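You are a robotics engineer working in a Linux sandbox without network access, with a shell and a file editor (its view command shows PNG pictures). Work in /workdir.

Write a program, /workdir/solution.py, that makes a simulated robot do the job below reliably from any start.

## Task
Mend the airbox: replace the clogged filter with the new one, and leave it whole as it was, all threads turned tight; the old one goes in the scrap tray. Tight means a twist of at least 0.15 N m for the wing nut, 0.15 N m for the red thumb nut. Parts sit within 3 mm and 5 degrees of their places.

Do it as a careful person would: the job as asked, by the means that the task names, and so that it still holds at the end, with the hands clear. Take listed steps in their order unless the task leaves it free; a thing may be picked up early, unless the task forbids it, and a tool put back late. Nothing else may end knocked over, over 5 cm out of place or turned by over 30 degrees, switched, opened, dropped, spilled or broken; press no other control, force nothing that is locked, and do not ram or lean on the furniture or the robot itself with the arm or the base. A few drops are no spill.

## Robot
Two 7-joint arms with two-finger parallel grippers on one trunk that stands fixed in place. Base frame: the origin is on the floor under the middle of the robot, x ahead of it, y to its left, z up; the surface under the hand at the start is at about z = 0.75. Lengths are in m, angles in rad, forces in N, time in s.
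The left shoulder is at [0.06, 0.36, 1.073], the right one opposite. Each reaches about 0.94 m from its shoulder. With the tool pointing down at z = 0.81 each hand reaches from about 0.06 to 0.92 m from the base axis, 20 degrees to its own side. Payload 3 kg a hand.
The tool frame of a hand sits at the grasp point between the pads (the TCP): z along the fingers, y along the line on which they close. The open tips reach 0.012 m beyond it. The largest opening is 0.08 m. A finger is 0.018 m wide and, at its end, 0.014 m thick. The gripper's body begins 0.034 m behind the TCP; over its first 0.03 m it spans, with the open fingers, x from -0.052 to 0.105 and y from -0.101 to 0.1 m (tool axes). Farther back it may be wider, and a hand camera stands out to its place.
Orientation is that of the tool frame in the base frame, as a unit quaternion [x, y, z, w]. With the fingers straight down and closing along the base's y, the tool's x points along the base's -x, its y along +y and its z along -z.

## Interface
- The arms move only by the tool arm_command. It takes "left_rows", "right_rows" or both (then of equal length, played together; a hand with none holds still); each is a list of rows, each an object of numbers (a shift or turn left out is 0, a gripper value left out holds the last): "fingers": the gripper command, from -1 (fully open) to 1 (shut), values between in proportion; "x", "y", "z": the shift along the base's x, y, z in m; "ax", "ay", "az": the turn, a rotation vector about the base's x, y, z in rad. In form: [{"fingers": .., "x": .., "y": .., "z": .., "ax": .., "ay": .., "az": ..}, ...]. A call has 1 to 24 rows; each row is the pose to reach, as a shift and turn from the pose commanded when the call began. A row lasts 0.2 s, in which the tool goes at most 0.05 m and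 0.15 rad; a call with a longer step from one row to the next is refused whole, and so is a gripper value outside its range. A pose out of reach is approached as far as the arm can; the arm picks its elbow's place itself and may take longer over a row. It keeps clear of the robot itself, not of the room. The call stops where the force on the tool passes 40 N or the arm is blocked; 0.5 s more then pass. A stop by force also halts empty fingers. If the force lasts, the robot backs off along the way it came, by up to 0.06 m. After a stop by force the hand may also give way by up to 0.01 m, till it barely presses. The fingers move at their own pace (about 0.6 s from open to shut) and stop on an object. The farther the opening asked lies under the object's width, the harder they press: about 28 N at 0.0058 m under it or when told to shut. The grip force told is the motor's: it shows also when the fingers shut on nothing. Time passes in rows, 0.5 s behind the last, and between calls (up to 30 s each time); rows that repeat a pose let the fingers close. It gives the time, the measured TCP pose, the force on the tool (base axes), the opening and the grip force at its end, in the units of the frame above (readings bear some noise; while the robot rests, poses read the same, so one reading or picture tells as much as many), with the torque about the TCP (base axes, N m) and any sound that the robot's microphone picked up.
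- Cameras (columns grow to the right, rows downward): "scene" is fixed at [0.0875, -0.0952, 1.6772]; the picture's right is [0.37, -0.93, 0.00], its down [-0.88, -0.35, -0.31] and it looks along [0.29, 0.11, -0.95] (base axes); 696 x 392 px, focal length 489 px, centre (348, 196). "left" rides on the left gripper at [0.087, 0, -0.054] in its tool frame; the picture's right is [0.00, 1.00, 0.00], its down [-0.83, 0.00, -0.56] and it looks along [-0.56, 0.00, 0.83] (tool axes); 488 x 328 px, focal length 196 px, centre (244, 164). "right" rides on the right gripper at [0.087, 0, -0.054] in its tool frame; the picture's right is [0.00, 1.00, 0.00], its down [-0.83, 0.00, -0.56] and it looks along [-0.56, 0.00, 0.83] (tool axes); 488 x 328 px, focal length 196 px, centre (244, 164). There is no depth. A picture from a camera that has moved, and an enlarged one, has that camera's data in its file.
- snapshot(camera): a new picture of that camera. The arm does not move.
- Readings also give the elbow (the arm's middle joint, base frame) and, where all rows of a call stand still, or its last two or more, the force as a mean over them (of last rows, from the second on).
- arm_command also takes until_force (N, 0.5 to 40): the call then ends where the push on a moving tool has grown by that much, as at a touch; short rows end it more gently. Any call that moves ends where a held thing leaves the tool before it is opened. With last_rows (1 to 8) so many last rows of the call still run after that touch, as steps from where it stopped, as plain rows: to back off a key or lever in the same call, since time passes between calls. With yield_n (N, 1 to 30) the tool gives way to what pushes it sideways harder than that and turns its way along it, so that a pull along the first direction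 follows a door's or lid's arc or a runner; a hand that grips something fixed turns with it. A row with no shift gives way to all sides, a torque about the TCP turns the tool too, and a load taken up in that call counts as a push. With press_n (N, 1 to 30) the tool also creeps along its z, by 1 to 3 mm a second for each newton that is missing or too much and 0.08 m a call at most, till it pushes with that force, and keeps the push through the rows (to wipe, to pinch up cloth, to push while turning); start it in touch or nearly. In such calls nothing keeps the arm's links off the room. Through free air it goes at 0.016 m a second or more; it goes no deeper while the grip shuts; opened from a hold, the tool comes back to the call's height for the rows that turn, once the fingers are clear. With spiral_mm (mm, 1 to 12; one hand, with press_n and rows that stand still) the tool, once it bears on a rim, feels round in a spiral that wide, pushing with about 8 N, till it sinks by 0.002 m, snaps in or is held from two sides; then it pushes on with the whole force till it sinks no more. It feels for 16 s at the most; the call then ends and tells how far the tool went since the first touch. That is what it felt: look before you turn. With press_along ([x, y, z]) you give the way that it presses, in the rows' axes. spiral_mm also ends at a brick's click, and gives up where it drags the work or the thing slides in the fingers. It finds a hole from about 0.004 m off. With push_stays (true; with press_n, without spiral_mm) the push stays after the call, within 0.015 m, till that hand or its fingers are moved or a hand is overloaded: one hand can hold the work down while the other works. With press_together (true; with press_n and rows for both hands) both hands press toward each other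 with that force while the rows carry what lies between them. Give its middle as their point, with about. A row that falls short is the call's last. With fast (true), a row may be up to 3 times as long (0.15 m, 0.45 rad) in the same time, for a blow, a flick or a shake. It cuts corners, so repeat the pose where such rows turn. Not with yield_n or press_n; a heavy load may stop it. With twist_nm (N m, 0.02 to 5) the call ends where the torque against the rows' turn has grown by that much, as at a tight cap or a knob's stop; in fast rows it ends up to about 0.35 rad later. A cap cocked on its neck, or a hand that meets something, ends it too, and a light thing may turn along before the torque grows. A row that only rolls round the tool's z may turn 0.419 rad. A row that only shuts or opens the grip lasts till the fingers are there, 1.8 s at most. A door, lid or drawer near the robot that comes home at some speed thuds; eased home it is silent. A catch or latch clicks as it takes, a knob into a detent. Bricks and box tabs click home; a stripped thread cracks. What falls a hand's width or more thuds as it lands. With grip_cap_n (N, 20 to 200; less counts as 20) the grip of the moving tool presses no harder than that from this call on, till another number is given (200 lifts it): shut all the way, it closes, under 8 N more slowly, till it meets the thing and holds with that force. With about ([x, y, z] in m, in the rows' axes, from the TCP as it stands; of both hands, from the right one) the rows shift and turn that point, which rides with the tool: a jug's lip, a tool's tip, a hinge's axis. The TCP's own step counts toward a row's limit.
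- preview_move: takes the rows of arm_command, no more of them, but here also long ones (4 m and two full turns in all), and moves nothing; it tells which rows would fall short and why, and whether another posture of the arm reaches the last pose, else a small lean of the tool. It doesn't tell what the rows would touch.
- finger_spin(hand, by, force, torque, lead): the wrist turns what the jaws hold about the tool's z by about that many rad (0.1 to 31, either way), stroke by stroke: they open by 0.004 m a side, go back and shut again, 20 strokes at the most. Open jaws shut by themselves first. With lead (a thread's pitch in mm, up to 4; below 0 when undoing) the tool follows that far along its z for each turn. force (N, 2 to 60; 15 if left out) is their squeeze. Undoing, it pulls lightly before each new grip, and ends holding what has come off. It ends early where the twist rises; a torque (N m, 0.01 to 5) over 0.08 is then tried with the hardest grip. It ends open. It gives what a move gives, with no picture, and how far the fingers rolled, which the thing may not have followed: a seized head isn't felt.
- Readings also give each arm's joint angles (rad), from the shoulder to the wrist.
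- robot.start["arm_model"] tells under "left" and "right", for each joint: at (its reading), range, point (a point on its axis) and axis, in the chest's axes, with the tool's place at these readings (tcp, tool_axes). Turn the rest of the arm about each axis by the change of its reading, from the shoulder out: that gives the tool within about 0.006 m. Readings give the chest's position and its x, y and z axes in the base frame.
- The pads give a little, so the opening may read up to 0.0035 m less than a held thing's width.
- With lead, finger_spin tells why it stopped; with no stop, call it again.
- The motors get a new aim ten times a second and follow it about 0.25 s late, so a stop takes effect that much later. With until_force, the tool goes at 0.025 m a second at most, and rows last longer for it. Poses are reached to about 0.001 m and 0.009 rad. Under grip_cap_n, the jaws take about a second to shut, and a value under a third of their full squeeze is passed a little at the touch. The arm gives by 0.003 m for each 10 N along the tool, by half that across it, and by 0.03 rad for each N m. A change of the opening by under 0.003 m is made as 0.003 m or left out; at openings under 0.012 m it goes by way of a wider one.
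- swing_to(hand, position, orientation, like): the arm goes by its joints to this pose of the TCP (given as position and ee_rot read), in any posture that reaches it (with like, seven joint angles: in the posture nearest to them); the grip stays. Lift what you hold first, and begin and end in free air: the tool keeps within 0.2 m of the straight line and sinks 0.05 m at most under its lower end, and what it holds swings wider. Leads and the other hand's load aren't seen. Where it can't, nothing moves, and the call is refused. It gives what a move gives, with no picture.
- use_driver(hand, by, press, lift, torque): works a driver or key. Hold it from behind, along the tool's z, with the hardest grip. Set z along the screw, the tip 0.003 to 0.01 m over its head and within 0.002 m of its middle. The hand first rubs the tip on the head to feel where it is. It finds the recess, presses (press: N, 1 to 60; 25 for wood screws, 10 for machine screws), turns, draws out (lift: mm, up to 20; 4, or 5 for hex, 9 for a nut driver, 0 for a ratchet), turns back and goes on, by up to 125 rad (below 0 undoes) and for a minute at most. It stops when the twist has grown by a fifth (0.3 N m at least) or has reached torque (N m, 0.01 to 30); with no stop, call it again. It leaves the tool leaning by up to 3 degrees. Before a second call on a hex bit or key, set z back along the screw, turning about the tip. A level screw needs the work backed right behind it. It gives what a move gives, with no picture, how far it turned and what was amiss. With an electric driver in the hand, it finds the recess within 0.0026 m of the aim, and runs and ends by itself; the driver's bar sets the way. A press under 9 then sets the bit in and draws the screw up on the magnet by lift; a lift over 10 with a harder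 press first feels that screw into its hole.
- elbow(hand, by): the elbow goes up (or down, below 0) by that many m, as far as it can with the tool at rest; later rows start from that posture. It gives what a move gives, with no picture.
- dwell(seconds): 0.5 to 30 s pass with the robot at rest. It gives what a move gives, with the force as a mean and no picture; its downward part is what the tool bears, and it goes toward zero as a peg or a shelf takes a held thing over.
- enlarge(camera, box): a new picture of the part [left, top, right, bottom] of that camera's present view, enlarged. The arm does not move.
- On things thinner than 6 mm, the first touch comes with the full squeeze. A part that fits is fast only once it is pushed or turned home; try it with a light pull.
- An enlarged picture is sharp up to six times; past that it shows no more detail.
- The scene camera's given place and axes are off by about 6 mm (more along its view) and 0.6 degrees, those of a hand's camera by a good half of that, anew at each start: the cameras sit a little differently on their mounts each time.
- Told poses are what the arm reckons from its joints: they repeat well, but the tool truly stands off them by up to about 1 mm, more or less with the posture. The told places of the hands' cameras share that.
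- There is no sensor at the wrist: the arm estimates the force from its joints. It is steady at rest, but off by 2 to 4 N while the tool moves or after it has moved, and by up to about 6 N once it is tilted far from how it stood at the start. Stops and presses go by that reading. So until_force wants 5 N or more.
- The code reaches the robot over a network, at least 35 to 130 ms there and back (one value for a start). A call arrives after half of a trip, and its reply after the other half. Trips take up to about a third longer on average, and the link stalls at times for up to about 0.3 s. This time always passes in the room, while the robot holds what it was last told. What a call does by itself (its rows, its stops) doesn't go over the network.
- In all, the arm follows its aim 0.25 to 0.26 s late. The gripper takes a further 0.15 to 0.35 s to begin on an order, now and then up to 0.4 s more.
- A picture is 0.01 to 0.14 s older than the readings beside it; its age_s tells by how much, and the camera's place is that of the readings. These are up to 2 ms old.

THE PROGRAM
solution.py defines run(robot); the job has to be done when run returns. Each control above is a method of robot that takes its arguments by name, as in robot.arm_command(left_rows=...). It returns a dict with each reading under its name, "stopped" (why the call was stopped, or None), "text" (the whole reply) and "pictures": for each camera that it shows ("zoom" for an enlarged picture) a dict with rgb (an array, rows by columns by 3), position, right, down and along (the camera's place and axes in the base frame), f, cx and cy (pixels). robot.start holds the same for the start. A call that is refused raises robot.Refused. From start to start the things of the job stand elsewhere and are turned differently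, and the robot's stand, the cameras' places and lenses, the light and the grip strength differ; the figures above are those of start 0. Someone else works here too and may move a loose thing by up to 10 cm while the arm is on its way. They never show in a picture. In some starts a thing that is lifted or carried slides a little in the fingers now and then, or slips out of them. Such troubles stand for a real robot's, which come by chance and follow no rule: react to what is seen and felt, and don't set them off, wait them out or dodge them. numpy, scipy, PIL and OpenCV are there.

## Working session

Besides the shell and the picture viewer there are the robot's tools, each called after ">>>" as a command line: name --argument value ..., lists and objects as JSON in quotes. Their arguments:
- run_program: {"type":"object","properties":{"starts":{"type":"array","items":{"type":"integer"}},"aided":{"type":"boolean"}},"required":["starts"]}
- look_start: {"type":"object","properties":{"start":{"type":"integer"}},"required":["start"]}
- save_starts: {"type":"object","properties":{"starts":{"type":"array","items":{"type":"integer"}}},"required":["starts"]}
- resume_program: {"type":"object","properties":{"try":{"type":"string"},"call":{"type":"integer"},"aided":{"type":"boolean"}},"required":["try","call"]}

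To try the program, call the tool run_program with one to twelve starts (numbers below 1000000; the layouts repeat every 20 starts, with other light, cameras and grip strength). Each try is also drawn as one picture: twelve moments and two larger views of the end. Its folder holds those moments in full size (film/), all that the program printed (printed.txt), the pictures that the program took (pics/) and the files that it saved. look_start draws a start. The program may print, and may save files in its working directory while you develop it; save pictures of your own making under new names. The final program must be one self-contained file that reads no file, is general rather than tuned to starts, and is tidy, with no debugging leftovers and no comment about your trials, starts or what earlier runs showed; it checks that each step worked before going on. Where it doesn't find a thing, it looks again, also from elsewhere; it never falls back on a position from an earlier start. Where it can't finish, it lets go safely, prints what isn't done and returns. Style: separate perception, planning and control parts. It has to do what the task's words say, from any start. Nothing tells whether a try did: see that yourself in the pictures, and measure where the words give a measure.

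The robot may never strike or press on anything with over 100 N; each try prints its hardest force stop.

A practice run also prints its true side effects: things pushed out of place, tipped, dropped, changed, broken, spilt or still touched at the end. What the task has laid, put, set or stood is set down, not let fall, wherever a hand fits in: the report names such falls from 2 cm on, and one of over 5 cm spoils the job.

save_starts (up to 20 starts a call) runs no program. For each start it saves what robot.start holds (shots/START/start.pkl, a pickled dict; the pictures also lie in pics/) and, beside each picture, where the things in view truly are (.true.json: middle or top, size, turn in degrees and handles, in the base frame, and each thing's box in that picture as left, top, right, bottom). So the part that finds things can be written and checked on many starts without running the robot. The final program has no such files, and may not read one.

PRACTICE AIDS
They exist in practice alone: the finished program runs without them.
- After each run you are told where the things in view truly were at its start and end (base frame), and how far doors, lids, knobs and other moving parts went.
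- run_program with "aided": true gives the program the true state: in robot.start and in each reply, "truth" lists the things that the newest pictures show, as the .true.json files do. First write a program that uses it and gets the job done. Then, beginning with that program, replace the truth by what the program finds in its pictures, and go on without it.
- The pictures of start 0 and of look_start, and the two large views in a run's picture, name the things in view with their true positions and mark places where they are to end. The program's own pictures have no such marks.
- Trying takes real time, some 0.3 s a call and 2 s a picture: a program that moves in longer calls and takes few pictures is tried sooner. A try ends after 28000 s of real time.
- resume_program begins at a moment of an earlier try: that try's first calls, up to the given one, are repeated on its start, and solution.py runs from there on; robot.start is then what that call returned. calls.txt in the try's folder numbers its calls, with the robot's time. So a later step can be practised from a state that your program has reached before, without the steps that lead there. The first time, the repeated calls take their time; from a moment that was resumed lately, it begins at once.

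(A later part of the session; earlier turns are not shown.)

```bash
cd /workdir && cat src/6_job.py
```

```text
# ----------------------------------------------------------------------------
# Looking: where the camera goes, and what its pictures tell about the world
# ----------------------------------------------------------------------------

SURVEY = [(0.42, -0.2, 1.1, 0, 0.3), (0.42, 0.03, 1.1, 0, 0.3), (0.36, -0.1, 1.15, 0, 0.15), (0.48, 0.12, 1.1, 0.5, 0.3),
          (0.4, -0.18, 1.12, -0.5, 0.3)]
SEEN = 0.48  # the least likeness of a thing that is really there


class Eyes:
    def __init__(self, camera, pilot):
        self.camera, self.pilot, self.arm, self.world = camera, pilot, pilot.arm, pilot.world

    def view(self):
        world, tool = self.world, self.arm.pose
        riders = [(fingers_model(self.arm.opening), tool)]
        if world.held:
            riders.append((world.held.model, tool * world.hold))
        return self.camera.view(riders, [(thing.model, pose) for thing, pose in world.obstacles()])

    def survey(self):
        """Find the closed box, calibrate the camera on it, and find all else on the bench."""
        arm, world = self.arm, self.world
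        for count in (2, 5, 5):
            arm.move(np.r_[arm.aim.p[:2], 1.12, 0, 0])
            views = []
            for place in SURVEY[:count]:
                arm.move(place)
                views.append(self.view())
            box, score = find_closed_box(world.cover.model, views)
            if score > SEEN and self.calibrate_on(box, views) and self.find_surroundings(views):
                for part in world.parts:
                    if part is not world.new_filter:
                        world.put_inside(part)
                return
        raise Failure("the airbox and the things round it were not all found")

    def calibrate_on(self, box, far_views):
        arm, world = self.arm, self.world
        views = {0: list(far_views), 1: [], 2: []}
        for y, z, quarters in ((0, 0.18, 0), (0, 0.09, 0), (0, 0.09, 2), (0, 0.09, 1), (STUD_Y, 0.07, 0), (-STUD_Y, 0.07, 0)):
            yaw = box.yaw + quarters * np.pi / 2
            if abs(yaw - arm.aim_yaw) > 1:
                arm.roll(yaw)
            arm.move(np.r_[box.apply((0, y, z)), yaw, 0])
            view = self.view()
            views[quarters] += [view, self.camera.close_up(view, box.apply((0, 0, 0.02)), 0.045)]
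        error, box, score = calibrate(views[0], views[2], views[1], world.cover.model, box)
        note("calibrated", error.p * 1000, score)
        if score > 0.27:
            self.camera.error, world.housing.pose = error, box.moved((0, 0, -RIM))
        return score > 0.27

    def find_surroundings(self, views):
        world, box = self.world, self.world.housing.pose
        tray, tray_score = find_coloured(world.tray.model, views, BENCH)
        new_filter, filter_score = find_coloured(world.new_filter.model, views, BENCH)
        if min(tray_score, filter_score) < SEEN:
            return False
        corner, corner_score = find_bench_corner(views, box, tray)
        leaflet, leaflet_score = search(world.leaflet.model, views, Pose(box.p + (0.28, 0, 0)), 0.18, 0.35)
        note("surroundings", tray_score, filter_score, corner_score, leaflet_score)
        if corner_score < 0.12 or leaflet_score < 0.25:
            return False
        world.tray.pose, world.new_filter.pose, world.corner, world.leaflet.pose = tray, new_filter, corner, leaflet
        return True

    def close_ups(self, view, thing, pose):
        """The view, with enlarged pictures of what tells most about the thing's place."""
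        world = self.world
        if thing is world.housing:
            balls = [(pose.apply((0, y, 0.076)), 0.02) for y in (-STUD_Y, STUD_Y)]
        elif thing is world.cover:
            balls = [(pose.apply((0, 0, 0.02)), 0.04)]
        else:
            balls = [(pose.apply((0, 0, 0.7 * thing.model.height)), thing.model.radius + 0.008)] * (thing is not world.tray)
        return [view] + [self.camera.close_up(view, *ball) for ball in balls if view.shows(ball[0])]

    def sight(self, thing, view=None, span=0.012, swing=0.35):
        """Look for the thing on its level, near where it is thought to be, and note its pose. True if it is seen."""
        world, view = self.world, view or self.view()

        def stud_unseen(pose):
            tips = pose.apply([(0, y, SIDE_STUD_TOP) for y in (-STUD_Y, STUD_Y)])
            return float(thing is world.housing and not view.sample(view.clear(), tips).all())

        def near(views, guess):
            return search(thing.model, views, guess, 0.004, 0.003 / thing.model.radius, 0.0005)

        wide = search(thing.model, [view], thing.pose, span, np.pi if thing is world.wing_nut else swing, handicap=stud_unseen)
        pose, score = max(wide, near([view], thing.pose), key=lambda f: f[1])
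        if score > 0.2:
            pose, score = near(self.close_ups(view, thing, pose), pose)
        note("sight", thing, pose, score)
        unmoved = np.linalg.norm(pose.p - thing.pose.p) < 0.003 and abs(wrap(pose.yaw - thing.pose.yaw)) < 0.03
        seen = score > SEEN - 0.12 * unmoved
        if seen:
            world.update(thing, pose)
        return seen

    def locate(self, thing, view=None):
        """Update the thing's pose. True if it was where it was thought to be, so that the hand has not moved."""
        if self.sight(thing, view):
            return True
        self.hunt(thing)
        return False

    def check_box(self):
        """See where the box stands now."""
        box = self.world.housing.pose
        self.pilot.travel((*box.apply((0.02, 0, 0.17)), box.yaw, 0))
        if not self.sight(self.world.box, span=0.02):
            self.hunt(self.world.box)

    def hunt(self, thing):
        """Look from several places for a thing that is not where it was, or may not lie as it did."""
        world = self.world
        note("HUNT", thing)
        print(f"Looking for the {thing.name}.")
        if thing in (world.box, world.housing, world.tray):
            found = self.hunt_standing(thing)
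        elif thing in world.inside:
            found = self.hunt_standing(world.box) and self.examine(thing, thing.middle) or self.hunt_part(thing)
        else:
            found = self.hunt_part(thing)
        if not found:
            raise Lost(thing, "was not found")

    def hunt_standing(self, thing):
        """For a thing that can only have been shifted and turned on the bench."""
        return any(self.sight(thing, view, 0.13, np.pi) for view in self.views_of(thing, thing.middle, (0.19, 0.24)))

    def hunt_part(self, part):
        """For a part that may lie anywhere and anyhow."""
        tried = []
        for point, count in plan_search(self.world, part):
            views = list(islice(self.views_of(part, point, (0.2, 0.25)), count))
            for clue, axis in (self.colour_clues if part.model.tint else self.shape_clues)(part, views, point):
                if sum(np.linalg.norm(clue - other) < 0.016 + 0.3 * part.model.radius for other in tried) < 2:
                    tried.append(clue)
                    if self.examine(part, clue, axis):
                        return True
        return False

    def views_of(self, thing, point, heights, axis=UP):
        """Views down on the point, from one side after the other."""
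        for place in plan_lookouts(self.world, thing, point, heights, axis)[:6]:
            if self.pilot.try_travel(place):
                yield self.view()

    def patches(self, part, view, z):
        """Places on the level z where the view shows patches of the part's colour that nothing known accounts for."""
        known = [(thing.model, pose) for thing, pose in self.world.obstacles(part) if thing is not self.world.tray]
        area = np.pi * part.model.radius ** 2
        return blobs(view, part.model.tint, z, 0.04 * area, 4 * area, known)

    def sees_in_housing(self, part):
        """Does the floor of the open housing show the part's colour, seen from over either end?"""
        world = self.world
        for y in (-0.05, 0.05):
            box = world.housing.pose
            self.pilot.travel((*box.apply((0.04, y, 0.17)), box.yaw, 0))
            patches = self.patches(part, self.view(), BENCH + 0.012)
            note("inside", part, [box.local(p).round(3).tolist() for p in patches], peek=True)
            if any(map(world.over_box, patches)):
                return True
        return False

    def colour_clues(self, part, views, point):
        """Where the views, which look at the point, show the part's colour: guesses at its middle and axis, likeliest first."""
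        world = self.world
        for view in views:
            clues = [clue for place in self.patches(part, view, BENCH + part.model.middle[2])
                     for clue in world.rests_in_line(view.pose.p, place, part)]
            note("clues", part, np.round(clues, 3).tolist(), peek=True)
            clues = sorted((c for c in clues if world.has_room_for(part, c)), key=lambda c: np.linalg.norm(c - point))
            yield from product(clues[:3], [UP])

    def shape_clues(self, part, views, point):
        """The same by the part's edges: flat on the bench, leaning on something, on its seat, or on top of other things."""
        world, model = self.world, part.model.detailed
        flat, leaning = ([model.grounded(pose, BENCH) for pose in model.lying_at(point, rests)]
                         for rests in (model.rests[:1], model.rests[1:]))
        seated = model.lying_at(world.seat(part).p + model.middle, model.rests[:1])
        on_top = np.arange(0.012, world.top_near(point, model.radius + 0.04, part) - BENCH + 0.013, 0.01)
        for guesses, span, heights in ((flat, 0.16, [0.002]), (seated, 0.09, [0, 0.008, 0.016]), (leaning, 0.12, [0.002]),
                                       (flat, 0.09, on_top)):
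            if any(view.shows(guesses[0].p) for view in views):
                pose, score = search_lying(model, views, guesses, span, heights, 0.004, partial(world.could_lie, part))
                note("clues", part, pose, pose.tilt, span, score, peek=True)
                if score > 0.25:
                    yield pose.apply(model.middle), pose.R[:, 2]

    def examine(self, part, point, axis=UP):
        """Look at the point from several sides for the part, however it lies, and note its pose. True if it is there."""
        world, model, views, marks = self.world, part.model.detailed, [], []
        span, sure = 0.012 + 0.3 * model.radius, 0.6 if model.tint else 0.44 if part is world.cover else 0.53
        heights = model.radius + np.array([0.08, 0.12, 0.17])
        for view in islice(self.views_of(part, point, heights, axis), 2 if model.tint else 3):
            patches = self.patches(part, view, point[2]) if part.small else []
            marks.append(next((p for p in patches if np.linalg.norm(p - point) < 0.05), point))
            radius = model.radius + span + np.linalg.norm(marks[-1] - point) / 2
            views.append(self.camera.close_up(view, (marks[-1] + point) / 2, radius))
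        if not views:
            return False
        seen, miss = crossing([view.pose.p for view in views], marks)
        if len(views) > 1 and miss < 0.005 and np.linalg.norm(seen - point) < 0.06:
            point = seen
        for _ in range(2):
            pose, score = search_lying(model, views, model.lying_at(point, model.rests), span, np.linspace(-0.6, 0.6, 9) * span,
                                       max(0.0015, model.radius / 30), partial(world.could_lie, part))
            note("examined", part, pose, pose.tilt, point.round(4).tolist(), score)
            if score < 0.7 * sure or np.abs(pose.apply(model.middle) - point).max() < 0.5 * span:
                break
            point = pose.apply(model.middle)
        if score < sure - 0.08 * (part.small and abs(model.lowest(pose) - BENCH) < 0.005):
            return False
        if pose.tilt < 0.15:
            flat = Pose.level(*pose.p[:2], BENCH if abs(pose.p[2] - BENCH) < 0.003 else pose.p[2], pose.yaw)
            flat = refine(model, flat, views, ON_A_LEVEL if model.symmetry else ON_A_LEVEL_ROUND, 0.001)
            if likeness(model, flat, views)[0] > score - 0.04:
                pose = flat
        world.found(part, pose)
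        return True

    def measure_hold(self, view):
        """Find how the part lies in the fingers. True if it is seen there."""
        world, tool = self.world, self.arm.pose
        part = world.held
        views = self.close_ups(view, part, tool * world.hold)
        rolls = (-0.15, 0, 0.15) if part is world.wing_nut else [0]
        for span in (0.006, 0.016):
            pose, score = search_in_hand(part.model, views, tool, world.hold, rolls, span)
            note("hold", part, pose, score, tool.inverse() * pose)
            if score > SEEN:
                world.hold = tool.inverse() * pose
                return True
        return False

    def measure_stud(self, view, tip):
        pose, score = search(stud_model(), [self.camera.close_up(view, tip, 0.01)], Pose(tip), 0.003, step=0.0003)
        note("stud", (pose.p - tip) * 1000, score)
        return pose.p if score > SEEN else tip

    def rise_of(self, nut):
        """How far the nut stands over its seat, seen from over it and after a quarter turn; None if it is not on its stud."""
        arm, seat = self.arm, Pose((*nut.pose.p[:2], self.world.seat(nut).p[2]), nut.pose.R)
        views = self.close_ups(self.view(), nut, seat)
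        arm.roll(arm.aim_yaw + np.copysign(np.pi / 2, arm.middle_yaw - arm.aim_yaw))
        views += self.close_ups(self.view(), nut, seat)
        pose, score = search_on_stud(nut.model, views, seat, np.pi / 2)
        note("rise", nut, pose, score, pose.p[2] - seat.p[2])
        if score < SEEN or np.linalg.norm((pose.p - self.world.seat(nut).p)[:2]) > 0.004:
            return None
        nut.pose = pose
        return pose.p[2] - seat.p[2]


# ----------------------------------------------------------------------------
# Handling: taking parts, setting them down and fitting them
# ----------------------------------------------------------------------------

ASKEW = 0.17  # a box that has turned by more is put back


class Hand:
    """Takes parts from where they were last seen, and sets them down by feel."""

    def __init__(self, pilot):
        self.pilot, self.arm, self.world = pilot, pilot.arm, pilot.world
        self.in_doubt = False  # whether the held part may lie in the fingers otherwise than thought

    def hover_over(self, part, failed=()):
        """Bring the hand to a little short of the best grip that it can get to. Gives that grip."""
        grips = [place for place, _ in plan_grips(self.world, part, failed)[:8]]
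        if not grips:
            raise Failure(f"the {part.name} lies where the hand cannot get at it")
        return grips[self.pilot.travel_to_any([backed(grip, HOVER) for grip in grips])]

    def close_in(self, grip):
        """Go on to the grip with the fingers ready. True if the hand got there; else it has gone back."""
< truncated lines 283-568 >
...pi) * (part is world.cover)
            place = setting_place(part, world.hold, tip, yaw)
            checked(arm.move(raised(place, 0.018)))
            entered = (checked(arm.move(raised(place, 0.009), until_force=8))
                       and checked(arm.settle_on(raised(place, 0.003), until_force=8))
                       and checked(arm.settle_on(raised(place, -0.004), until_force=6, step=0.0015)))
            gap = self.press_down(level) if entered else self.gap_over(level)
            note("fit", part, gap, (arm.pose.p - place[:3])[:2] * 1000)
            if gap > 0.002:
                checked(arm.feel_in(spiral))
                gap = self.gap_over(level) if self.gap_over(level) < 0.002 else self.press_down(level)
                note("felt", part, gap, (arm.pose.p - place[:3])[:2] * 1000)
            if -0.0035 < gap < 0.002:
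                return True
            checked(arm.rise(place[2] + 0.015 - arm.aim.p[2], 0.01))
        return False

    def install(self):
        """Fit the held part, or else set it aside to take it afresh. True if it is seen in its place."""
        world, eyes = self.world, self.eyes
        part = world.held
        level = world.seat(part).p[2] + LOOSE * (part in world.nuts)
        if self.in_doubt or not self.fit(level):
            self.in_doubt = True
            self.park()
            eyes.check_box()
            return False
        self.let_go(level)
        world.put_inside(part, part.pose)
        if part in world.nuts and eyes.rise_of(part) is None:
            eyes.hunt(part)
        elif part not in world.nuts:
            eyes.locate(part)
        return part in world.inside and abs(part.pose.p[2] - level) < 0.003

    def carry(self, part, deliver, good_enough=lambda: False):
        """Take the part and deliver it; take it again where that fails, unless it has come to lie well enough."""
        for _ in range(10):
            try:
                self.pick(part)
                if deliver():
                    return
            except Slipped:
                note("SLIPPED", part, self.arm.pose.p, peek=True)
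                self.let_go(BENCH)
                self.eyes.hunt(part)
            if good_enough():
                return
        raise Failure(f"the {part.name} could not be put in its place")

    def set_aside(self, part, avoid=()):
        world = self.world
        self.carry(part, partial(self.park, avoid), lambda: not avoid and part not in world.inside and stands_free(world, part))


# ----------------------------------------------------------------------------
# Threads
# ----------------------------------------------------------------------------

PITCH = 0.001 / (2 * np.pi)  # metres that a nut travels for each radian
LOOSE = 0.0062  # how high a nut lies over its seat when it is off the thread
SEATED = 0.0035  # the most that a seated nut may seem to stand over its seat
TIGHT = 0.15


class Spanner:
    """Turns nuts with the fingers. The box stands loose on the bench, so the hand leans on it while it twists hard."""

    def __init__(self, handler):
        self.handler, self.eyes, self.arm, self.world = handler, handler.eyes, handler.arm, handler.world

    def reach(self, nut):
        """Bring the fingers round the nut. The wing nut is turned by its hub, with the wings between the fingers."""
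        self.handler.reach_for(nut, [], np.pi / 2 * nut.flat_sided)

    def grip_point(self, nut, rise):
        return np.r_[nut.pose.p[:2], self.world.seat(nut).p[2] + nut.grip_z + np.clip(rise, 0, LOOSE)]

    def stroke(self, nut, way):
        """The hand's yaw at the start of the next stroke, and its sweep; way is 1 to undo, -1 to do up."""
        arm = self.arm
        if not nut.flat_sided:
            return arm.middle_yaw - 2 * way, 4.0 * way
        start = arm.middle_yaw - 0.8 * way
        start += wrap(arm.aim_yaw - start, np.pi)
        return start, arm.middle_yaw + way * np.pi / 2 - start

    def leave(self, nut):
        """Let go of the nut, and see where the box and the nut now are.

        Gives its rise, which is endless if it is off its stud.
        """
        arm = self.arm
        arm.grip(nut.ready)
        arm.rise(HOVER)
        yaw = arm.aim_yaw + np.pi / 2
        self.eyes.check_box()
        nut.pose = Pose.level(*nut.pose.p, yaw)
        for _ in range(3):
            self.handler.hover_over(nut)
            rise = self.eyes.rise_of(nut)
            if rise is not None:
                return rise
            self.eyes.hunt(nut)
            if nut not in self.world.inside:
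                return np.inf
        raise Failure(f"the {nut.name} is not seen on its stud")

    def pull(self):
        """The force that it takes to raise the gripped nut a little."""
        arm = self.arm
        before = arm.push
        arm.rise(0.004, 0.002)
        force = before - arm.push
        arm.rise(-0.004, 0.002)
        return force

    def unscrew(self, nut):
        """Turn the nut through the thread's whole length, until it looks and feels loose on its stud."""
        arm = self.arm
        for attempt in range(4):
            self.reach(nut)
            rise, (start, sweep) = 0.0, self.stroke(nut, 1)
            going = (arm.regrip(nut.ready, self.grip_point(nut, rise), start)
                     and arm.twist_through([0.0] + steps(0, 0.6, 0.08) + steps(0.6, sweep, 0.3), 15))
            arm.ease_off()
            while going and (rise := rise + sweep * PITCH) < LOOSE + 6 * PITCH:
                start, sweep = self.stroke(nut, 1)
                going = arm.regrip(nut.ready, self.grip_point(nut, rise + 2 * PITCH), start, sweep)
            pull = self.pull() if going else np.inf
            note("pull", nut, pull)
            if self.leave(nut) > LOOSE - 0.002 and (pull < 5 + 0.5 * attempt or nut not in self.world.inside):
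                return
        raise Failure(f"the {nut.name} does not come loose")

    def run_down(self, nut, rise, until):
        """Spin the free nut down to that rise, or until it resists. False if a stroke was stopped."""
        arm, felt = self.arm, []
        while rise > until + 0.3 * PITCH and not (len(felt) > 2 and min(felt[-2:]) > np.median(felt[:-2]) + 0.18):
            start, sweep = self.stroke(nut, -1)
            sweep = max(sweep, (until - rise) / PITCH)
            point = self.grip_point(nut, rise - 2 * PITCH)
            if rise < LOOSE - 2 * PITCH:
                going = arm.regrip(nut.ready, point, start, sweep, lean=4)
            else:
                going = arm.regrip(nut.ready, point, start) and arm.twist_through([0.0] + steps(0, sweep, 0.25), 6)
            if not going:
                return False
            rise += sweep * PITCH
            felt.append(arm.felt_twist())
        note("spun", nut, np.round(felt, 2).tolist(), arm.push)
        arm.ease_off()
        return True

    def idle_twists(self, nut):
        """What the twist reads while the open hand rolls as it does in tightening."""
        arm, felt = self.arm, []
        arm.grip(nut.ready)
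        for _ in range(6):
            arm.twist_through([-0.08] * 2)
            felt.append(arm.felt_twist())
        arm.roll(arm.aim_yaw + 0.48)
        return felt

    def take_hold(self, nut, rise):
        """Grip the nut afresh for tightening. Gives how far the hand can then roll."""
        self.arm.ease_off()
        start, sweep = self.stroke(nut, -1)
        self.arm.regrip(nut.ready, self.grip_point(nut, rise), start)
        return 0.4 - sweep

    def tighten(self, nut, rise):
        """Turn the nut in small steps until it resists. Gives the twist that it then bears."""
        arm, idle = self.arm, self.idle_twists(nut)
        felt, twists, zero, left = [], np.zeros(4), np.median(idle), 0.0
        while rise > -8 * PITCH and np.sum(twists > 0.1) < 20 and twists[-4:].mean() < (0.27 if nut.flat_sided else 0.19):
            if left <= 0:
                left = self.take_hold(nut, rise)
            angle = 0.07 if twists[-1] > 0.08 else 0.14
            if not arm.twist_through([-angle] * 2, 11):
                break
            rise, left = rise - angle * PITCH, left - angle
            felt.append(arm.felt_twist())
            zero = np.median(idle + felt[:-8])
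            twists = np.r_[np.zeros(4), felt - zero]
            note("step", nut, rise / PITCH, twists[-1], arm.twist, arm.push, arm.pose.p[2], peek=twists[-1] > 0.08)
            if arm.pose.p[2] < self.grip_point(nut, rise)[2] - 0.002:
                if not nut.flat_sided and twists[-3:].mean() > 0.08:
                    break
                left = 0.0
        twist = twists[-4:].mean()
        if not nut.flat_sided and twist < 0.26:
            twist = max(twist, self.wring(nut, zero))
        arm.ease_off()
        return twist

    def wring(self, nut, zero):
        """The last of the turn for a round nut.

        The pads pass on more twist the less the hand leans, and most in a brisk roll.
        """
        arm, twists = self.arm, []
        self.take_hold(nut, 0.0)
        for lean in (8, 7, 6, 5, 4, 3, 3):
            arm.twist_through([-0.08] * 2, lean)
            twists.append(arm.felt_twist() - zero)
            note("step", nut, 99.0, twists[-1], arm.twist, arm.push, arm.pose.p[2], peek=True)
            if len(twists) > 3 and np.mean(twists[-4:]) > 0.25:
                break
        else:
            arm.twist_through([-0.25] * 2, 4)
            note("brisk", nut)
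        return np.mean(twists[-4:])

    def screw_down(self, nut):
        """Gives the twist that the nut was tightened to, or None if it has to be put on its stud again."""
        rise, margin = LOOSE, 3.5 * PITCH
        for _ in range(4):
            self.reach(nut)
            twist = self.tighten(nut, min(rise, margin)) if self.run_down(nut, rise, margin) else 0.0
            note("done", nut, twist, peek=True)
            rise, margin = max(self.leave(nut), 0.0), 16 * PITCH
            if nut not in self.world.inside:
                return None
            if twist > TIGHT + 0.02:
                if rise < SEATED:
                    return twist
                self.unscrew(nut)
                return None
        if rise > SEATED:
            raise Failure(f"the {nut.name} does not screw down")
        return twist


# ----------------------------------------------------------------------------
# The job
# ----------------------------------------------------------------------------


class Job:
    """The right hand does the work; the left one waits aside until it has to fetch something."""

    def __init__(self, robot):
        self.robot, self.world = robot, World()
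        right, left = (Pilot(Arm(robot, side), self.world) for side in ("right", "left"))
        self.handler = Handler(Eyes(Camera(robot, "right"), right), Hand(left))
        self.spanner = Spanner(self.handler)
        self.undone = []

    def get_ready(self):
        """Take the left arm out of the way, and look the bench over."""
        left = self.handler.helper.arm
        left.move(np.r_[left.aim.p[:2], RESTS["left"][2], left.aim_yaw, 0])
        left.move(RESTS["left"])
        self.handler.eyes.survey()

    def take_off(self, part):
        if part in self.world.nuts:
            self.spanner.unscrew(part)
        self.handler.set_aside(part)

    def scrap(self, part):
        self.handler.carry(part, self.handler.scrap)

    def put_on(self, part):
        self.handler.carry(part, self.handler.install)

    def screw_on(self, nut):
        for _ in range(3):
            self.put_on(nut)
            home = self.world.housing.pose
            twist = self.spanner.screw_down(nut)
            if nut in self.world.thumb_nuts:
                self.handler.put_box_back(home)
            if twist is not None:
                print(f"The {nut.name} bears {twist:.2f} N m.")
                if twist < TIGHT:
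                    self.undone.append(f"tighten the {nut.name}")
                return
        raise Failure(f"the {nut.name} does not take its thread")

    def recover(self, nut):
        """Find a nut that may have fallen into the housing, which holds nothing else by now; if so, pour it out."""
        handler = self.handler
        for _ in range(3):
            handler.eyes.check_box()
            if not handler.eyes.sees_in_housing(nut):
                return handler.eyes.hunt(nut)
            nut.pose = Pose(handler.empty_housing())
        raise Failure(f"the {nut.name} does not come out of the housing")

    def steps_off(self, parts):
        """Steps, as (what is to be done, how), that take the parts off the box."""
        return [(f"put the {part.name} in the tray", partial(self.scrap, part)) if part is self.world.old_filter else
                (f"take off the {part.name}", partial(self.take_off, part)) for part in parts]

    def steps_on(self):
        """The steps that make the box whole."""
        world = self.world
        return [(f"fit the {part.name}", partial(self.screw_on if part in world.nuts else self.put_on, part))
                for part in (world.new_filter, world.plate, world.wing_nut, world.cover, *world.thumb_nuts)]

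    def steps(self):
        world = self.world
        off = (*world.thumb_nuts, world.cover, world.wing_nut, world.plate, world.old_filter)
        return [("find the parts", self.get_ready), *self.steps_off(off), *self.steps_on()]

    def steps_after_losing(self, nut):
        """The steps that are left when the nut may lie in the open box: all else has to come out first."""
        world = self.world
        world.inside = [part for part in world.inside if part is not nut]
        off = [part for part in (world.plate, world.old_filter, world.new_filter) if part in world.inside]
        return [*self.steps_off(off), (f"recover the {nut.name}", partial(self.recover, nut)), *self.steps_on()]

    def run(self):
        world, to_do, losses = self.world, self.steps(), 0
        try:
            while to_do:
                note("STEP", 13 - len(to_do))
                try:
                    to_do[0][1]()
                    del to_do[0]
                    if world.old_filter not in world.inside and not world.in_tray(world.old_filter):  # it had to make room
                        to_do = self.steps_off([world.old_filter]) + to_do
                except Lost as loss:
                    if loss.thing is not world.wing_nut or (losses := losses + 1) > 2:
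                        raise
                    to_do = self.steps_after_losing(loss.thing)
        except Exception as trouble:
            note("TROUBLE", traceback.format_exc())
            print(f"Stopped: {trouble}.")
        self.undone += [words for words, _ in to_do]
        print(f"Not done: {'; '.join(self.undone)}." if self.undone else "The airbox is mended.")
        with suppress(Failure, self.robot.Refused):
            self.handler.withdraw()


def run(robot):
    Job(robot).run()
```

```bash
cd /workdir && sed -n 278,572p src/6_job.py
```

```text
            raise Failure(f"the {part.name} lies where the hand cannot get at it")
        return grips[self.pilot.travel_to_any([backed(grip, HOVER) for grip in grips])]

    def close_in(self, grip):
        """Go on to the grip with the fingers ready. True if the hand got there; else it has gone back."""
        arm = self.arm
        if arm.roll(grip[3]) and arm.move(backed(grip, 0.022), step=0.005, until_force=8):
            arm.settle_on(grip, step=0.004, until_force=8)
        if np.linalg.norm(arm.pose.p - grip[:3]) < 0.003:
            return True
        arm.move(backed(grip, HOVER))
        return False

    def grasp(self, part):
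        """Grip the part and lift it clear. True if it is in the fingers; else the hand has gone back."""
        arm, world = self.arm, self.world
        if not self.pilot.seize(part, part.widths):
            arm.back_off(HOVER)
            return False
        under_studs = BENCH + MIDDLE_STUD_TOP - part.model.lowest(part.pose)
        lift = max(0.025, (under_studs + 0.012) * world.over_box(part.pose.p))
        self.in_doubt = part.pose.tilt > 0.15 or abs(arm.opening - part.width) > 0.0035
        world.take(part, gripped(part, arm.pose.inverse() * part.pose))
        self.pilot.checked(arm.back_off(lift, step=0.012))
        return True

    def let_go(self, level):
        """Open the fingers and rise. The part is taken to stand upright on the level, where it was left."""
        arm, world = self.arm, self.world
        part, pose = world.held, arm.pose * world.hold
        part.pose, world.held = Pose.level(*pose.p[:2], level, pose.yaw), None
        arm.grip(0.008 if part.spread else max(part.ready, arm.opening + 0.01))
        arm.rise(HOVER)

    def gap_over(self, level):
        return self.world.held.model.lowest(self.arm.pose * self.world.hold) - level

    def press_down(self, level):
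        """Lower the held part until it bears. Gives how far it then is over the level."""
        arm, checked = self.arm, self.pilot.checked
        if self.gap_over(level) < 0.006 or checked(arm.rise(0.004 - self.gap_over(level), 0.005, until_force=7)):
            checked(arm.rise(-0.0045 - self.gap_over(level), 0.0013, until_force=6))
        return self.gap_over(level)

    def set_down(self, point, yaw, leans=LEANS, tolerance=0.004):
        """Set the held part down on the point. True if it bore at just that height."""
        arm, world = self.arm, self.world
        self.pilot.travel(raised(setting_place(world.held, world.hold, point, yaw, leans), 0.035))
        gap = self.press_down(point[2])
        if gap > tolerance:
            self.pilot.checked(arm.rise(0.01))
            gap = self.press_down(point[2])
        note("down", world.held, gap, arm.place.round(3).tolist(), (arm.pose * world.hold).tilt)
        if gap > tolerance:
            self.pilot.checked(arm.rise(HOVER))
            raise Blocked
        self.let_go(point[2])
        return gap < 0.004

    def park(self, avoid=()):
        """Set the held part down on a free spot. True if it stands there."""
        world, tried = self.world, []
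        part = world.held
        while len(tried) < 4 and (spot := plan_parking(world, [*avoid, *tried])):
            try:
                return self.set_down(*spot, tolerance=0.004 + 0.007 * (len(tried) + self.in_doubt))
            except Blocked:
                if world.held is None:
                    raise
                tried.append((spot[0], 0.07))
        raise Failure(f"there is no room to put the {part.name} down")

    def lay_flat(self, plate, grip, hold):
        """Take the plate, which stands on edge, by its top; stand it on a free spot, and lower it there onto its back."""
        arm, world, pilot = self.arm, self.world, self.pilot
        arm.grip(ROUND_WALL)
        pilot.travel(raised(grip, HOVER))
        note("pinch", plate, grip.round(3).tolist())
        if not self.close_in(grip):
            return
        if not pilot.seize(plate, (0.001, 0.006)):
            arm.rise(HOVER)
            return
        world.take(plate, hold)
        pilot.checked(arm.rise(BENCH + MIDDLE_STUD_TOP + 0.012 - plate.model.lowest(arm.pose * hold), 0.008))
        if not (way := plan_laying(world)):
            raise Failure(f"there is no room to lay the {plate.name} down")
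        pilot.travel(raised(way[0], 0.02))
        self.press_down(BENCH)
        note("stood", plate, self.gap_over(BENCH), arm.opening, peek=True)
        world.held, plate.pose = None, Pose(np.r_[(way[0] + way[1])[:2] / 2, BENCH])
        arm.grip(ROUND_WALL)
        arm.move(way[1], step=0.006, until_force=12)
        arm.rise(HOVER)
        note("laid", plate, peek=True)

    def turn_over(self, plate, start, grip):
        """Take the plate that stands on its boss to a free spot; after a leaning grip it is left to sink onto its back."""
        arm, world, pilot = self.arm, self.world, self.pilot
        arm.grip(FULL_OPENING)
        pilot.travel(backed(start, HOVER))
        note("rim", plate, grip.round(3).tolist())
        if not (self.close_in(start) and arm.move(grip, step=0.004, until_force=8) and pilot.seize(plate, (0.06, 0.0795))):
            arm.move(backed(start, HOVER))
            return
        world.take(plate, arm.pose.inverse() * plate.pose)
        self.in_doubt = True
        pilot.checked(arm.back_off(0.03))
        self.park()

    def withdraw(self):
        """Set down what the hand still holds, and take the hand clear."""
        arm, world = self.arm, self.world
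        if world.held:
            with suppress(Failure, Slipped):
                self.park()
        if world.held:
            arm.rise(BENCH - arm.pose.p[2], 0.005, until_force=7)
            self.let_go(BENCH)
        elif arm.squeeze > 10:
            arm.grip(arm.opening + 0.012)
        if world.corner is None or not self.pilot.try_travel(RESTS[arm.side]):
            arm.rise(max(BENCH + 0.24 - arm.pose.p[2], 0), until_force=15)

    def fetch(self, part):
        """Bring the part to where the other hand, which waits meanwhile, gets at it."""
        world = self.world
        other, world.side = world.side, self.arm.side
        try:
            self.arm.grip(part.ready)
            if self.close_in(self.hover_over(part)) and self.grasp(part):
                if part in world.nuts:  # this hand does not look, so it leaves standing a nut up to the other
                    world.hold = part.usual_hold()
                self.park()
        except Slipped:
            self.let_go(BENCH)
        finally:
            self.withdraw()
            world.side = other


class Handler(Hand):
    """The working hand, which looks before and after all that it does. Its helper is the other hand."""

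    def __init__(self, eyes, helper):
        super().__init__(eyes.pilot)
        self.eyes, self.helper = eyes, helper

    def make_room(self, part):
        """While the hand cannot get at the part: lay it flat, move a neighbour aside, or have the helper fetch it."""
        for _ in range(4):
            if plan_grips(self.world, part):
                return
            tilt = part.pose.tilt * (part is self.world.plate)
            if STEEP < tilt < 2 and (pinch := plan_pinch(self.world, part)):
                self.lay_flat(part, *pinch)
                self.eyes.hunt(part)
            elif tilt > 2 and (rim_grip := plan_rim_grip(self.world, part)):
                self.turn_over(part, *rim_grip)
            elif self.world.over_box(part.middle):
                raise Lost(part, "lies in the box, where the fingers do not get at it")
            elif other := in_the_way(self.world, part):
                note("MAKE ROOM", other)
                self.set_aside(other, [(part.middle, 0.11 + other.model.radius)])
            else:
                note("MAKE ROOM helper")
                self.pilot.travel(RESTS[self.arm.side])
                self.helper.fetch(part)
                self.eyes.hunt(part)

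    def reach_for(self, part, failed, roll=0.0):
        """Find the part and bring the open fingers round it. Gives the grip; those that do not work are added to the failed."""
        arm, eyes, hunted = self.arm, self.eyes, bool(failed)
        for _ in range(6):
            self.make_room(part)
            if abs(arm.opening - part.ready) > 0.003:
                arm.grip(part.ready)
            if arm.askew:
                self.pilot.start_afresh()
            self.hover_over(part, failed)
            if part.pose.tilt > 0.05 or eyes.sight(part) or hunted:
                grip = self.hover_over(part, failed) + (0, 0, 0, roll, 0)
                note("grip", part, grip.round(3).tolist())
                if self.close_in(grip):
                    return grip
                failed.append(grip)
            eyes.hunt(part)
            hunted = True
        raise Failure(f"the hand did not get round the {part.name}")

    def pick(self, part):
        failed = []
        for _ in range(4):
            grip = self.reach_for(part, failed)
            if self.grasp(part):
                return
            failed.append(grip)
            self.eyes.hunt(part)
        raise Failure(f"the {part.name} could not be gripped")

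    def set_down(self, point, yaw, leans=LEANS, tolerance=0.004):
        """Set the held part down on the point, and see how it lies. True if it stands there as it was set."""
        world, eyes = self.world, self.eyes
        part = world.held
        self.pilot.travel(raised(setting_place(part, world.hold, point, yaw, leans), HOVER))
        sure = eyes.measure_hold(eyes.view()) and not self.in_doubt and abs(upright_pitch(world.hold)) < 0.3
        if super().set_down(point, yaw, leans, tolerance) and sure:
            return eyes.locate(part)
        if not eyes.examine(part, part.middle):
            eyes.hunt(part)
        return False

    def scrap(self):
        """Set the held part into the tray. True if it is seen in there."""
        world, eyes = self.world, self.eyes
        part, tray = world.held, world.tray
        for _ in range(4):
            self.pilot.travel((*tray.pose.p[:2], BENCH + 0.11, 0, 0))
            try:
                if eyes.locate(tray):
                    self.set_down(tray.pose.p + 0.004 * UP, 0.0)
                    eyes.locate(tray)
                    return world.in_tray(part)
            except Blocked:
                if world.held is None:
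                    raise
        raise Failure(f"the {part.name} does not go into the tray")

    def empty_housing(self):
        """Tip out what lies on the housing's floor, and stand the housing back. Gives the point poured on."""
        arm, pilot = self.arm, self.pilot
        if not (plan := plan_pouring(self.world)):
            raise Failure("there is no room to empty the housing")
        grip, way, point = plan
        note("pour", grip, [place.round(3).tolist() for place in way], point)
        arm.grip(ROUND_WALL)
        pilot.travel(backed(grip, HOVER))
        if self.close_in(grip):
            arm.grip(0.0)
            pilot.follow(way)
            arm.wait(1.5)
            note("poured", self.world.wing_nut, arm.place, arm.pose.R[:, 2], arm.joints, peek=True)
            if arm.opening < 0.002:
                raise Failure("the housing has slipped out of the fingers")
            if pilot.follow(way[-2::-1]) and arm.move(raised(grip, 0.025)):
                arm.rise(-0.028, 0.003, until_force=9)
            arm.grip(ROUND_WALL)
            arm.back_off(HOVER)
        return point

    def put_box_back(self, home):
        """Slide the closed box back by its knob if it has turned away from that pose."""
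        arm, world = self.arm, self.world
        if abs(wrap(home.yaw - world.housing.pose.yaw)) > ASKEW:
            grip, box = self.reach_for(world.cover, []), world.housing.pose
            arm.grip(0.0)
            arm.move(grip + np.r_[home.p - box.p, wrap(home.yaw - box.yaw), 0], step=0.005, until_force=15)
            arm.grip(world.cover.ready)
            arm.rise(HOVER)
            world.update(world.housing, Pose.level(*arm.pose.p, box.yaw + arm.yaw - grip[3]))
            note("put back", np.degrees([home.yaw, box.yaw]).round())
            self.eyes.check_box()

    def aim_at_stud(self):
        """Bring the held part over its stud, and measure both. Gives the stud's tip, or None if the part hides too much."""
        world, eyes = self.world, self.eyes
        part = world.held
        for _ in range(5):
            box = world.housing.pose
            over = world.stud_tip(part) + (box.R @ (0.08, 0, 0.05) if part is world.cover else 0.025 * UP)
            self.pilot.travel((*over + world.hold.p[2] * UP, box.yaw, 0))
            view = eyes.view()
            if not eyes.sight(world.box, view):
                if part is world.cover:
                    return None
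                eyes.hunt(world.box)
            elif abs(wrap(world.housing.pose.yaw - box.yaw)) < 0.1:
                eyes.measure_hold(view)
                tip = world.stud_tip(part)
                return eyes.measure_stud(view, tip) if part in world.nuts else tip
        raise Failure("the box does not stay in its place")

    def fit(self, level):
        """Put the held part over its stud and lower it to the level. False if it does not go on as it is held."""
        arm, world, checked = self.arm, self.world, self.pilot.checked
        part = world.held
        for spiral in (0.0015, 0.0025, 0.0035):
            tip = self.aim_at_stud() if fit_for_stud(part, world.hold) else None
            if tip is None or not fit_for_stud(part, world.hold):
                return False
            yaw = world.housing.pose.yaw - wrap((Pose(R=DOWN) * world.hold).yaw, np.pi) * (part is world.cover)
            place = setting_place(part, world.hold, tip, yaw)
            checked(arm.move(raised(place, 0.018)))
            entered = (checked(arm.move(raised(place, 0.009), until_force=8))
                       and checked(arm.settle_on(raised(place, 0.003), until_force=8))
```

```bash
cd /workdir && sed -n 1,340p src/4_planning.py
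```

```text
# ----------------------------------------------------------------------------
# Planning. A place of the hand is (x, y, z, yaw, pitch).
# ----------------------------------------------------------------------------

SHOULDER = np.array([0.06, -0.36])  # the right one
MIRROR = {"right": np.ones(5), "left": np.array([1, -1, 1, -1, 1])}  # takes that arm's places to the right arm's, and back
WRIST = 0.207  # behind the TCP
REACH = (0.275, 0.79)  # of the wrist from the shoulder, seen from above
CHEST = 0.225  # how far ahead the wrist stays, so that the forearm clears the trunk and the other shoulder
EASY_REACH = (0.335, 0.75)
LAST_JOINT = (-3.45, 1.9)
LEANS = (-0.58, 0.88)  # the pitches at which the hand clears a flat top that its fingertips touch
CAMERA = np.array([0.087, 0, -0.054])  # in the tool frame
HOVER = 0.045
STEEP = 0.8  # the tilt beyond which a part can only stand on the bench or on the housing's floor
OVERTURNING = 1.28  # the pitch at which the hand stands the plate on its rim to turn it over
POURING = (0.5, -1.95)  # the pitches at which the hand takes the housing and empties it
FULL_OPENING = 0.08
ROUND_WALL = 0.024  # the opening with which the fingers go over a wall or the plate's edge
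RESTS = {"right": (0.45, -0.3, 1.24, 0, 0), "left": (0.32, 0.58, 1.15, 0, 0)}  # where a hand waits
# The motorbike's crash bar, from the bench's front left corner; heights are over the bench.
CRASH_BAR = np.array([(0.45, -0.71, 0.195), (0.38, -0.745, 0.196), (0.335, -0.81, 0.22), (0.26, -0.86, 0.26),
                      (0.195, -0.91, 0.32), (0.167, -0.90, 0.41), (0.175, -0.886, 0.48), (0.217, -0.877, 0.53),
                      (0.29, -0.87, 0.555), (0.49, -0.85, 0.55)])
WORK_AREA = (0.6, -1.0)  # how far back and to the right of that corner the hand may go


class Thing:
    """Something on the bench, and where it was last seen. The hand keeps clear of its bulk."""

    def __init__(self, name, model, bulk=None):
        self.name, self.model, self.bulk = name, model, bulk or model.solids
        self.pose = None

    def distance(self, points, pose=None):
        local = (pose or self.pose).local(points)
        return np.min([solid.distance(local) for solid in self.bulk], axis=0)

    @property
    def middle(self):
        return self.pose.apply(self.model.middle)


class Part(Thing):
    """A piece of the airbox, and its seat. With the TCP grip_z over its underside, the jaws go from ready to width.

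    Let go at a tilt beyond topples, it may fall over.
    """

    def __init__(self, name, model, seat, grip_z, ready, width, flat_sided=False, topples=1.35):
        super().__init__(name, model)
        self.seat, self.grip_z, self.ready, self.width = seat, grip_z, ready, width
        self.flat_sided, self.topples = flat_sided, topples

    @property
    def small(self):
        """Does it fit between the fingers however it lies?"""
        return 2 * self.model.radius < self.ready

    @property
    def spread(self):
        """Is it held from inside?"""
        return self.ready < self.width

    @property
    def widths(self):
        """The openings between which the fingers may stand on it."""
        return (self.width - 0.0035, self.width + 0.0035) if self.spread else (0.0045, self.ready - 0.004)

    def usual_hold(self):
        """Its pose in the tool frame when it is taken just right."""
        return Pose((0, 0, self.grip_z), DOWN)


class Slope:
    """The leaflet's leaning face, and all behind it."""

    @staticmethod
    def distance(q):
        ahead = -0.818 * (q[..., 0] + 0.094) + 0.575 * q[..., 2]
        return corner_distance(np.stack([ahead, np.abs(q[..., 1]) - 0.21, q[..., 2] - 0.265], -1))


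class World:
    """All that is known about the bench: what stands where, what is in the box and what is in the hand."""

    def __init__(self):
        self.corner = None
        studs = [Cylinder(0.005, 0, top, (0, y))
                 for y, top in ((-STUD_Y, SIDE_STUD_TOP), (0, MIDDLE_STUD_TOP), (STUD_Y, SIDE_STUD_TOP))]
        spouts = [Box((0, -0.02 * side, 0.012), (0.098 * side, -0.066 * side, 0.058)) for side in (-1, 1)]
        self.housing = Thing("housing", housing_model(), [Box((-0.072, -0.105, 0), (0.072, 0.105, RIM)), *spouts, *studs])
        self.tray = Thing("scrap tray", tray_model())
        self.leaflet = Thing("leaflet", leaflet_model(), [Slope()])
        self.cover = Part("cover", cover_model(), (0, 0, RIM), 0.02, 0.074, 0.054)
        self.thumb_nuts = [Part(f"{side} thumb nut", thumb_nut_model(), (0, y, 0.074), 0.016, 0.036, 0.023, topples=0.48)
                           for side, y in (("right", -STUD_Y), ("left", STUD_Y))]
        self.wing_nut = Part("wing nut", wing_nut_model(), (0, 0, 0.077), 0.0155, 0.046, 0.0333, flat_sided=True, topples=0.7)
        self.plate = Part("end plate", plate_model(), (0, 0, 0.062), 0.017, 0.044, 0.0253)
        self.old_filter = Part("clogged filter", filter_model(), (0, 0, 0.004), 0.059, 0.011, 0.021)
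        self.new_filter = Part("new filter", filter_model("yellow"), (0, 0, 0.004), 0.059, 0.011, 0.021)
        self.nuts = [*self.thumb_nuts, self.wing_nut]
        self.parts = [*self.nuts, self.cover, self.plate, self.old_filter, self.new_filter]
        self.inside = []
        self.held = self.hold = None
        self.side = "right"

    @property
    def shoulder(self):
        """Of the arm that is at work."""
        return SHOULDER * MIRROR[self.side][:2]

    def from_waiting_hand(self, points):
        """The distance of the points from the other arm's hand and wrist."""
        x, y, z = np.moveaxis(points - RESTS["left" if self.side == "right" else "right"][:3], -1, 0)
        return corner_distance(np.stack([np.hypot(x, y) - 0.13, -0.025 - z], -1))

    @property
    def box(self):
        """What tells the box's place: the cover while it is on, else the housing."""
        return self.cover if self.cover in self.inside else self.housing

    def obstacles(self, but=None):
        """(thing, pose) of all that stands somewhere."""
        return [(thing, thing.pose) for thing in [self.housing, self.tray, self.leaflet] + self.parts
                if thing.pose is not None and thing is not but]

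    def crash_bar(self):
        return self.corner.apply(np.vstack([np.linspace(a, b, 3) for a, b in zip(CRASH_BAR, CRASH_BAR[1:])]))

    def seat(self, part):
        return self.housing.pose * Pose(part.seat)

    def stud_tip(self, part):
        """The tip of the stud that the part goes onto; for the cover, the point between two of them."""
        side = part is self.cover or part in self.thumb_nuts
        return np.r_[self.seat(part).p[:2], BENCH + (SIDE_STUD_TOP if side else MIDDLE_STUD_TOP)]

    def on_its_stud(self, part):
        slack = 0.022 if part.spread else 0.004
        tip = self.stud_tip(part)
        return part.pose.tilt < 0.2 and np.linalg.norm((part.pose.p - tip)[:2]) < slack and part.pose.p[2] < tip[2]

    def in_tray(self, part):
        return np.abs(self.tray.pose.local(part.pose.p)).max() < 0.025

    def over_box(self, point):
        return bool((np.abs(self.housing.pose.local(point)[:2]) < (0.07, 0.105)).all())

    def first_hit(self, eye, target, but):
        """The first point from the eye to the target that lies on a thing, and that thing; else the target and None."""
        points = np.linspace(eye, target, 150)
        touches = [(thing.distance(points, pose) < 0.002, thing) for thing, pose in self.obstacles(but)]
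        k, thing = min(((touch.argmax(), thing) for touch, thing in touches if touch.any()),
                       key=lambda hit: hit[0], default=(-1, None))
        return points[k], thing

    def rests_in_line(self, eye, target, part):
        """Where on the line from the eye to the target, which is by the bench, the part's middle may have come to rest."""
        (hit, blocker), lift = self.first_hit(eye, target, part), part.model.middle
        if blocker:
            return [hit + (eye - hit) * lift[2] / (eye - hit)[2]] * (blocker is not self.leaflet)
        foot, support = self.first_hit(eye - lift, target - lift, part)
        return [target] + [foot + lift] * (support is not None and foot[2] > BENCH + 0.01)

    def top_near(self, point, radius, but):
        """The height of the tallest thing within the radius of the upright through the point."""
        return max([BENCH] + [pose.apply(thing.model.hull)[:, 2].max() for thing, pose in self.obstacles(but)
                              if thing is not self.leaflet
                              and np.linalg.norm((pose.p - point)[:2]) < radius + thing.model.radius])

    def has_room_for(self, part, point):
        """Could the part's middle be at the point: on the bench, and in nothing but what it nests with?"""
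        x, y, z = self.corner.local(point)
        nested = [self.housing] + self.inside * (part is self.cover)
        return -0.02 < x < WORK_AREA[0] and WORK_AREA[1] < y < 0.02 and z > -0.01 and all(
            thing.distance(point, pose) > 0 and np.linalg.norm(thing.middle - point) > 0.3 * thing.model.height
            for thing, pose in self.obstacles(part) if thing not in nested)

    def could_lie(self, part, pose):
        """Has the part room at the pose, with no wall or stud of the housing going through it?"""
        tops = self.housing.model.edges[0]
        uprights = (tops[:, None] - np.arange(0.006, 0.066, 0.003)[:, None] * UP).reshape(-1, 3)
        pierced = np.any(part.model.solids[0].contains(pose.local(self.housing.pose.apply(uprights)) * (1.15, 1.15, 1), 0.0))
        seated = np.linalg.norm((pose.p - self.stud_tip(part))[:2]) < 0.006 and pose.tilt < 0.2
        borne = pose.tilt < STEEP or abs(part.model.lowest(pose) - BENCH - 0.002) < 0.008
        return (seated or part.small or borne and not pierced) and self.has_room_for(part, pose.apply(part.model.middle))

    def put_inside(self, part, pose=None):
        part.pose = pose or self.seat(part)
        self.inside.append(part)

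    def update(self, thing, pose):
        """Note where a thing stands. The housing and the parts in it go together."""
        if thing is self.housing or thing is self.box:
            housing = Pose.level(*pose.p[:2], BENCH, self.housing.pose.yaw + wrap(pose.yaw - self.housing.pose.yaw, np.pi))
            for part in self.inside:
                part.pose = housing * self.housing.pose.inverse() * part.pose
            self.housing.pose = housing
        if thing is not self.housing:
            thing.pose = pose

    def found(self, part, pose):
        """Note how a part lies that was lost, taking it to have turned as little as may be.

        It counts as inside if it is on its stud.
        """
        if abs(wrap(pose.yaw - part.pose.yaw)) > np.pi / 2:
            pose = pose * Pose.level(0, 0, 0, np.pi)
        self.inside, part.pose = [other for other in self.inside if other is not part], pose
        if self.on_its_stud(part):
            self.put_inside(part, Pose.level(*pose.p, pose.yaw))

    def take(self, part, hold):
        """The part is in the fingers from now on, at the pose hold in the tool frame."""
        self.held, self.hold, part.pose = part, hold, None
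        if part in self.inside:
            self.inside.remove(part)


def hand_at(place):
    return hand_pose(place[:3], *place[3:])


def hand_axes(places):
    return Rotation.from_euler("ZY", places[..., 3:]).as_matrix() @ DOWN


def raised(places, height):
    return np.asarray(places, float) + (0, 0, height, 0, 0)


def backed(places, distance):
    """The places moved back along the fingers."""
    return np.concatenate([places[..., :3] - distance * hand_axes(places)[..., 2], places[..., 3:]], -1)


def tip_depth(pitch):
    """How far the fingertips reach under the TCP."""
    return 0.012 * np.cos(pitch) + 0.009 * np.abs(np.sin(pitch))


def upright_pitch(hold):
    """The hand's pitch at which a part in that hold stands upright."""
    axis = DOWN @ hold.R[:, 2]
    return -np.arctan2(axis[0], axis[2])


def gripped(part, hold):
    """The hold once the fingers have centred the part and, unless it lay far askew, squared it to themselves."""
    if abs(hold.R[1, 2]) > 0.45:
        return hold.moved(hold.apply(part.model.middle) * (0, -1, 0))
    upright = turn((0, np.arctan2(-hold.R[0, 2], -hold.R[2, 2]), 0)) @ DOWN
    roll = Pose(R=upright.T @ hold.R).yaw if part.model.symmetry else 0.0
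    axes = upright @ turn((roll - wrap(roll, np.pi / 2) * part.flat_sided) * UP)
    return Pose(hold.apply(part.grip_z * UP) * (1, 0, 1) - axes @ (part.grip_z * UP), axes)


def fit_for_stud(part, hold):
    """Does a hand that stands about upright and square hold the part as it has to go into the box?"""
    twist = wrap((Pose(R=DOWN) * hold).yaw, np.pi) if part.model.symmetry else 0.0
    return abs(upright_pitch(hold)) < 0.26 and abs(twist) < 0.35


def hand_balls(opening, load=None, hold=None):
    """Balls (tool frame: x, y, z, radius) that fill the hand, the wrist and the points of a load."""
    balls = [(x, side * (opening / 2 + out), z, radius) for side in (-1, 1) for x in (-0.003, 0.003)
             for out, z, radius in ((0.007, 0.005, 0.0075), (0.01, -0.008, 0.01), (0.016, -0.022, 0.012))]
    across = (-0.1, -0.066, -0.033, 0, 0.033, 0.066, 0.1)
    balls += [(x, y, z, 0.0) for y in across
              for x, z in ((-0.033, -0.034), (0, -0.034), (0.033, -0.034), (-0.053, -0.048), (-0.053, -0.085), (0.04, -0.085))]
    balls += [(x, y, z, 0.0) for y in (-0.022, 0.022)
              for x, z in ((0.062, -0.039), (0.09, -0.044), (0.105, -0.058), (0.105, -0.085))]
    balls += [(0, 0, z, radius) for z, radius in ((-0.14, 0.085), (-0.2, 0.07), (-0.26, 0.075), (-0.33, 0.075))]
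    if load is not None:
        low, high = load.model.hull.min(0), load.model.hull.max(0)
        xs, ys = (np.linspace(a, b, int((b - a) / 0.025) + 2) for a, b in zip(low[:2], high[:2]))
        points = np.array([(x, y, 0) for x in xs for y in ys])
        points[:, :2] *= np.minimum(1, load.model.radius / (np.linalg.norm(points, axis=1) + 1e-9))[:, None]
        balls += [(*p, 0.0) for p in (hold or load.usual_hold()).apply(points)]
    return np.array(balls)


def within_reach(world, places):
    """Can the arm stand at each place without stretching out, folding up, flipping its wrist or rolling to a limit?"""
    places = places * MIRROR[world.side]
    wrists, fingers = backed(places, WRIST)[:, :2], hand_axes(places)[:, :2, 2]
    way = wrists - SHOULDER
    radius = np.linalg.norm(way, axis=1)
    outward = (fingers * way).sum(1) / radius
    leftward = (fingers[:, 1] * way[:, 0] - fingers[:, 0] * way[:, 1]) / radius
    bend = 0.15 + 1.3 * (radius - REACH[0]) - outward
    roll = np.arctan2(way[:, 1], way[:, 0]) - places[:, 3]
    rolls = np.array([roll, roll - np.arctan2(leftward, bend)])
    return ((radius > REACH[0]) & (radius < REACH[1]) & (bend > 0) & (wrists[:, 0] > CHEST)
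            & (rolls.min(0) > LAST_JOINT[0]) & (rolls.max(0) < LAST_JOINT[1]))


def cramp(world, places):
    """How much nearer to the shoulder the wrist is at each place than the arm likes; a leaning hand needs more room."""
    radius = np.linalg.norm(backed(places, WRIST)[:, :2] - world.shoulder, axis=1)
    return np.maximum(0.33 + 0.15 * np.abs(places[:, 4]) - radius, 0)


def clearance(world, obstacles, balls, places):
    """The least gap between the hand at each place and anything that it must not touch; -1 out of reach."""
    gaps = np.full(len(places), -1.0)
    reached = within_reach(world, places) if len(places) else []
    if not np.any(reached):
        return gaps
    points = places[reached, None, :3] + balls[:, :3] @ hand_axes(places[reached]).transpose(0, 2, 1)
    body = balls[:, 2] < -0.03
    x, y, z = np.moveaxis(world.corner.local(points), -1, 0)
    near = np.min([np.where(body, 3 * z, 1.0), WORK_AREA[0] - x, y - WORK_AREA[1], world.from_waiting_hand(points)], axis=0)
    for thing, pose in obstacles:
        close = np.linalg.norm(places[reached, :2] - pose.p[:2], axis=1) < thing.model.radius + 0.22
        near[close] = np.minimum(near[close], thing.distance(points[close], pose))
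    near[:, body] = np.minimum(near[:, body], cKDTree(world.crash_bar()).query(points[:, body])[0] - 0.026)
    gaps[reached] = (near - balls[:, 3]).min(1)
    return gaps


def least_clearance(world, obstacles, balls, stages):
    """For each of several ways, the least clearance at its stages; stages[k] holds the k-th place of every way."""
    gaps = clearance(world, obstacles, balls, stages[0])
    for places in stages[1:]:
        free = gaps > 0
        gaps[free] = np.minimum(gaps[free], clearance(world, obstacles, balls, places[free]))
    return gaps


def along(corners):
    """Close-set places on the lines through the corners."""
    return np.vstack([np.linspace(a, b, int(max(np.linalg.norm((b - a)[:3]) / 0.012, np.abs(b - a)[3:].max() / 0.12)) + 2)
                      for a, b in zip(corners, corners[1:])])


def route(world, obstacles, balls, start, goal, margin=0.015):
    """Places from start to goal, as low as is safe: up, across and down. None if there is no way."""
    start, goal = np.array(start, float), np.array(goal, float)
```

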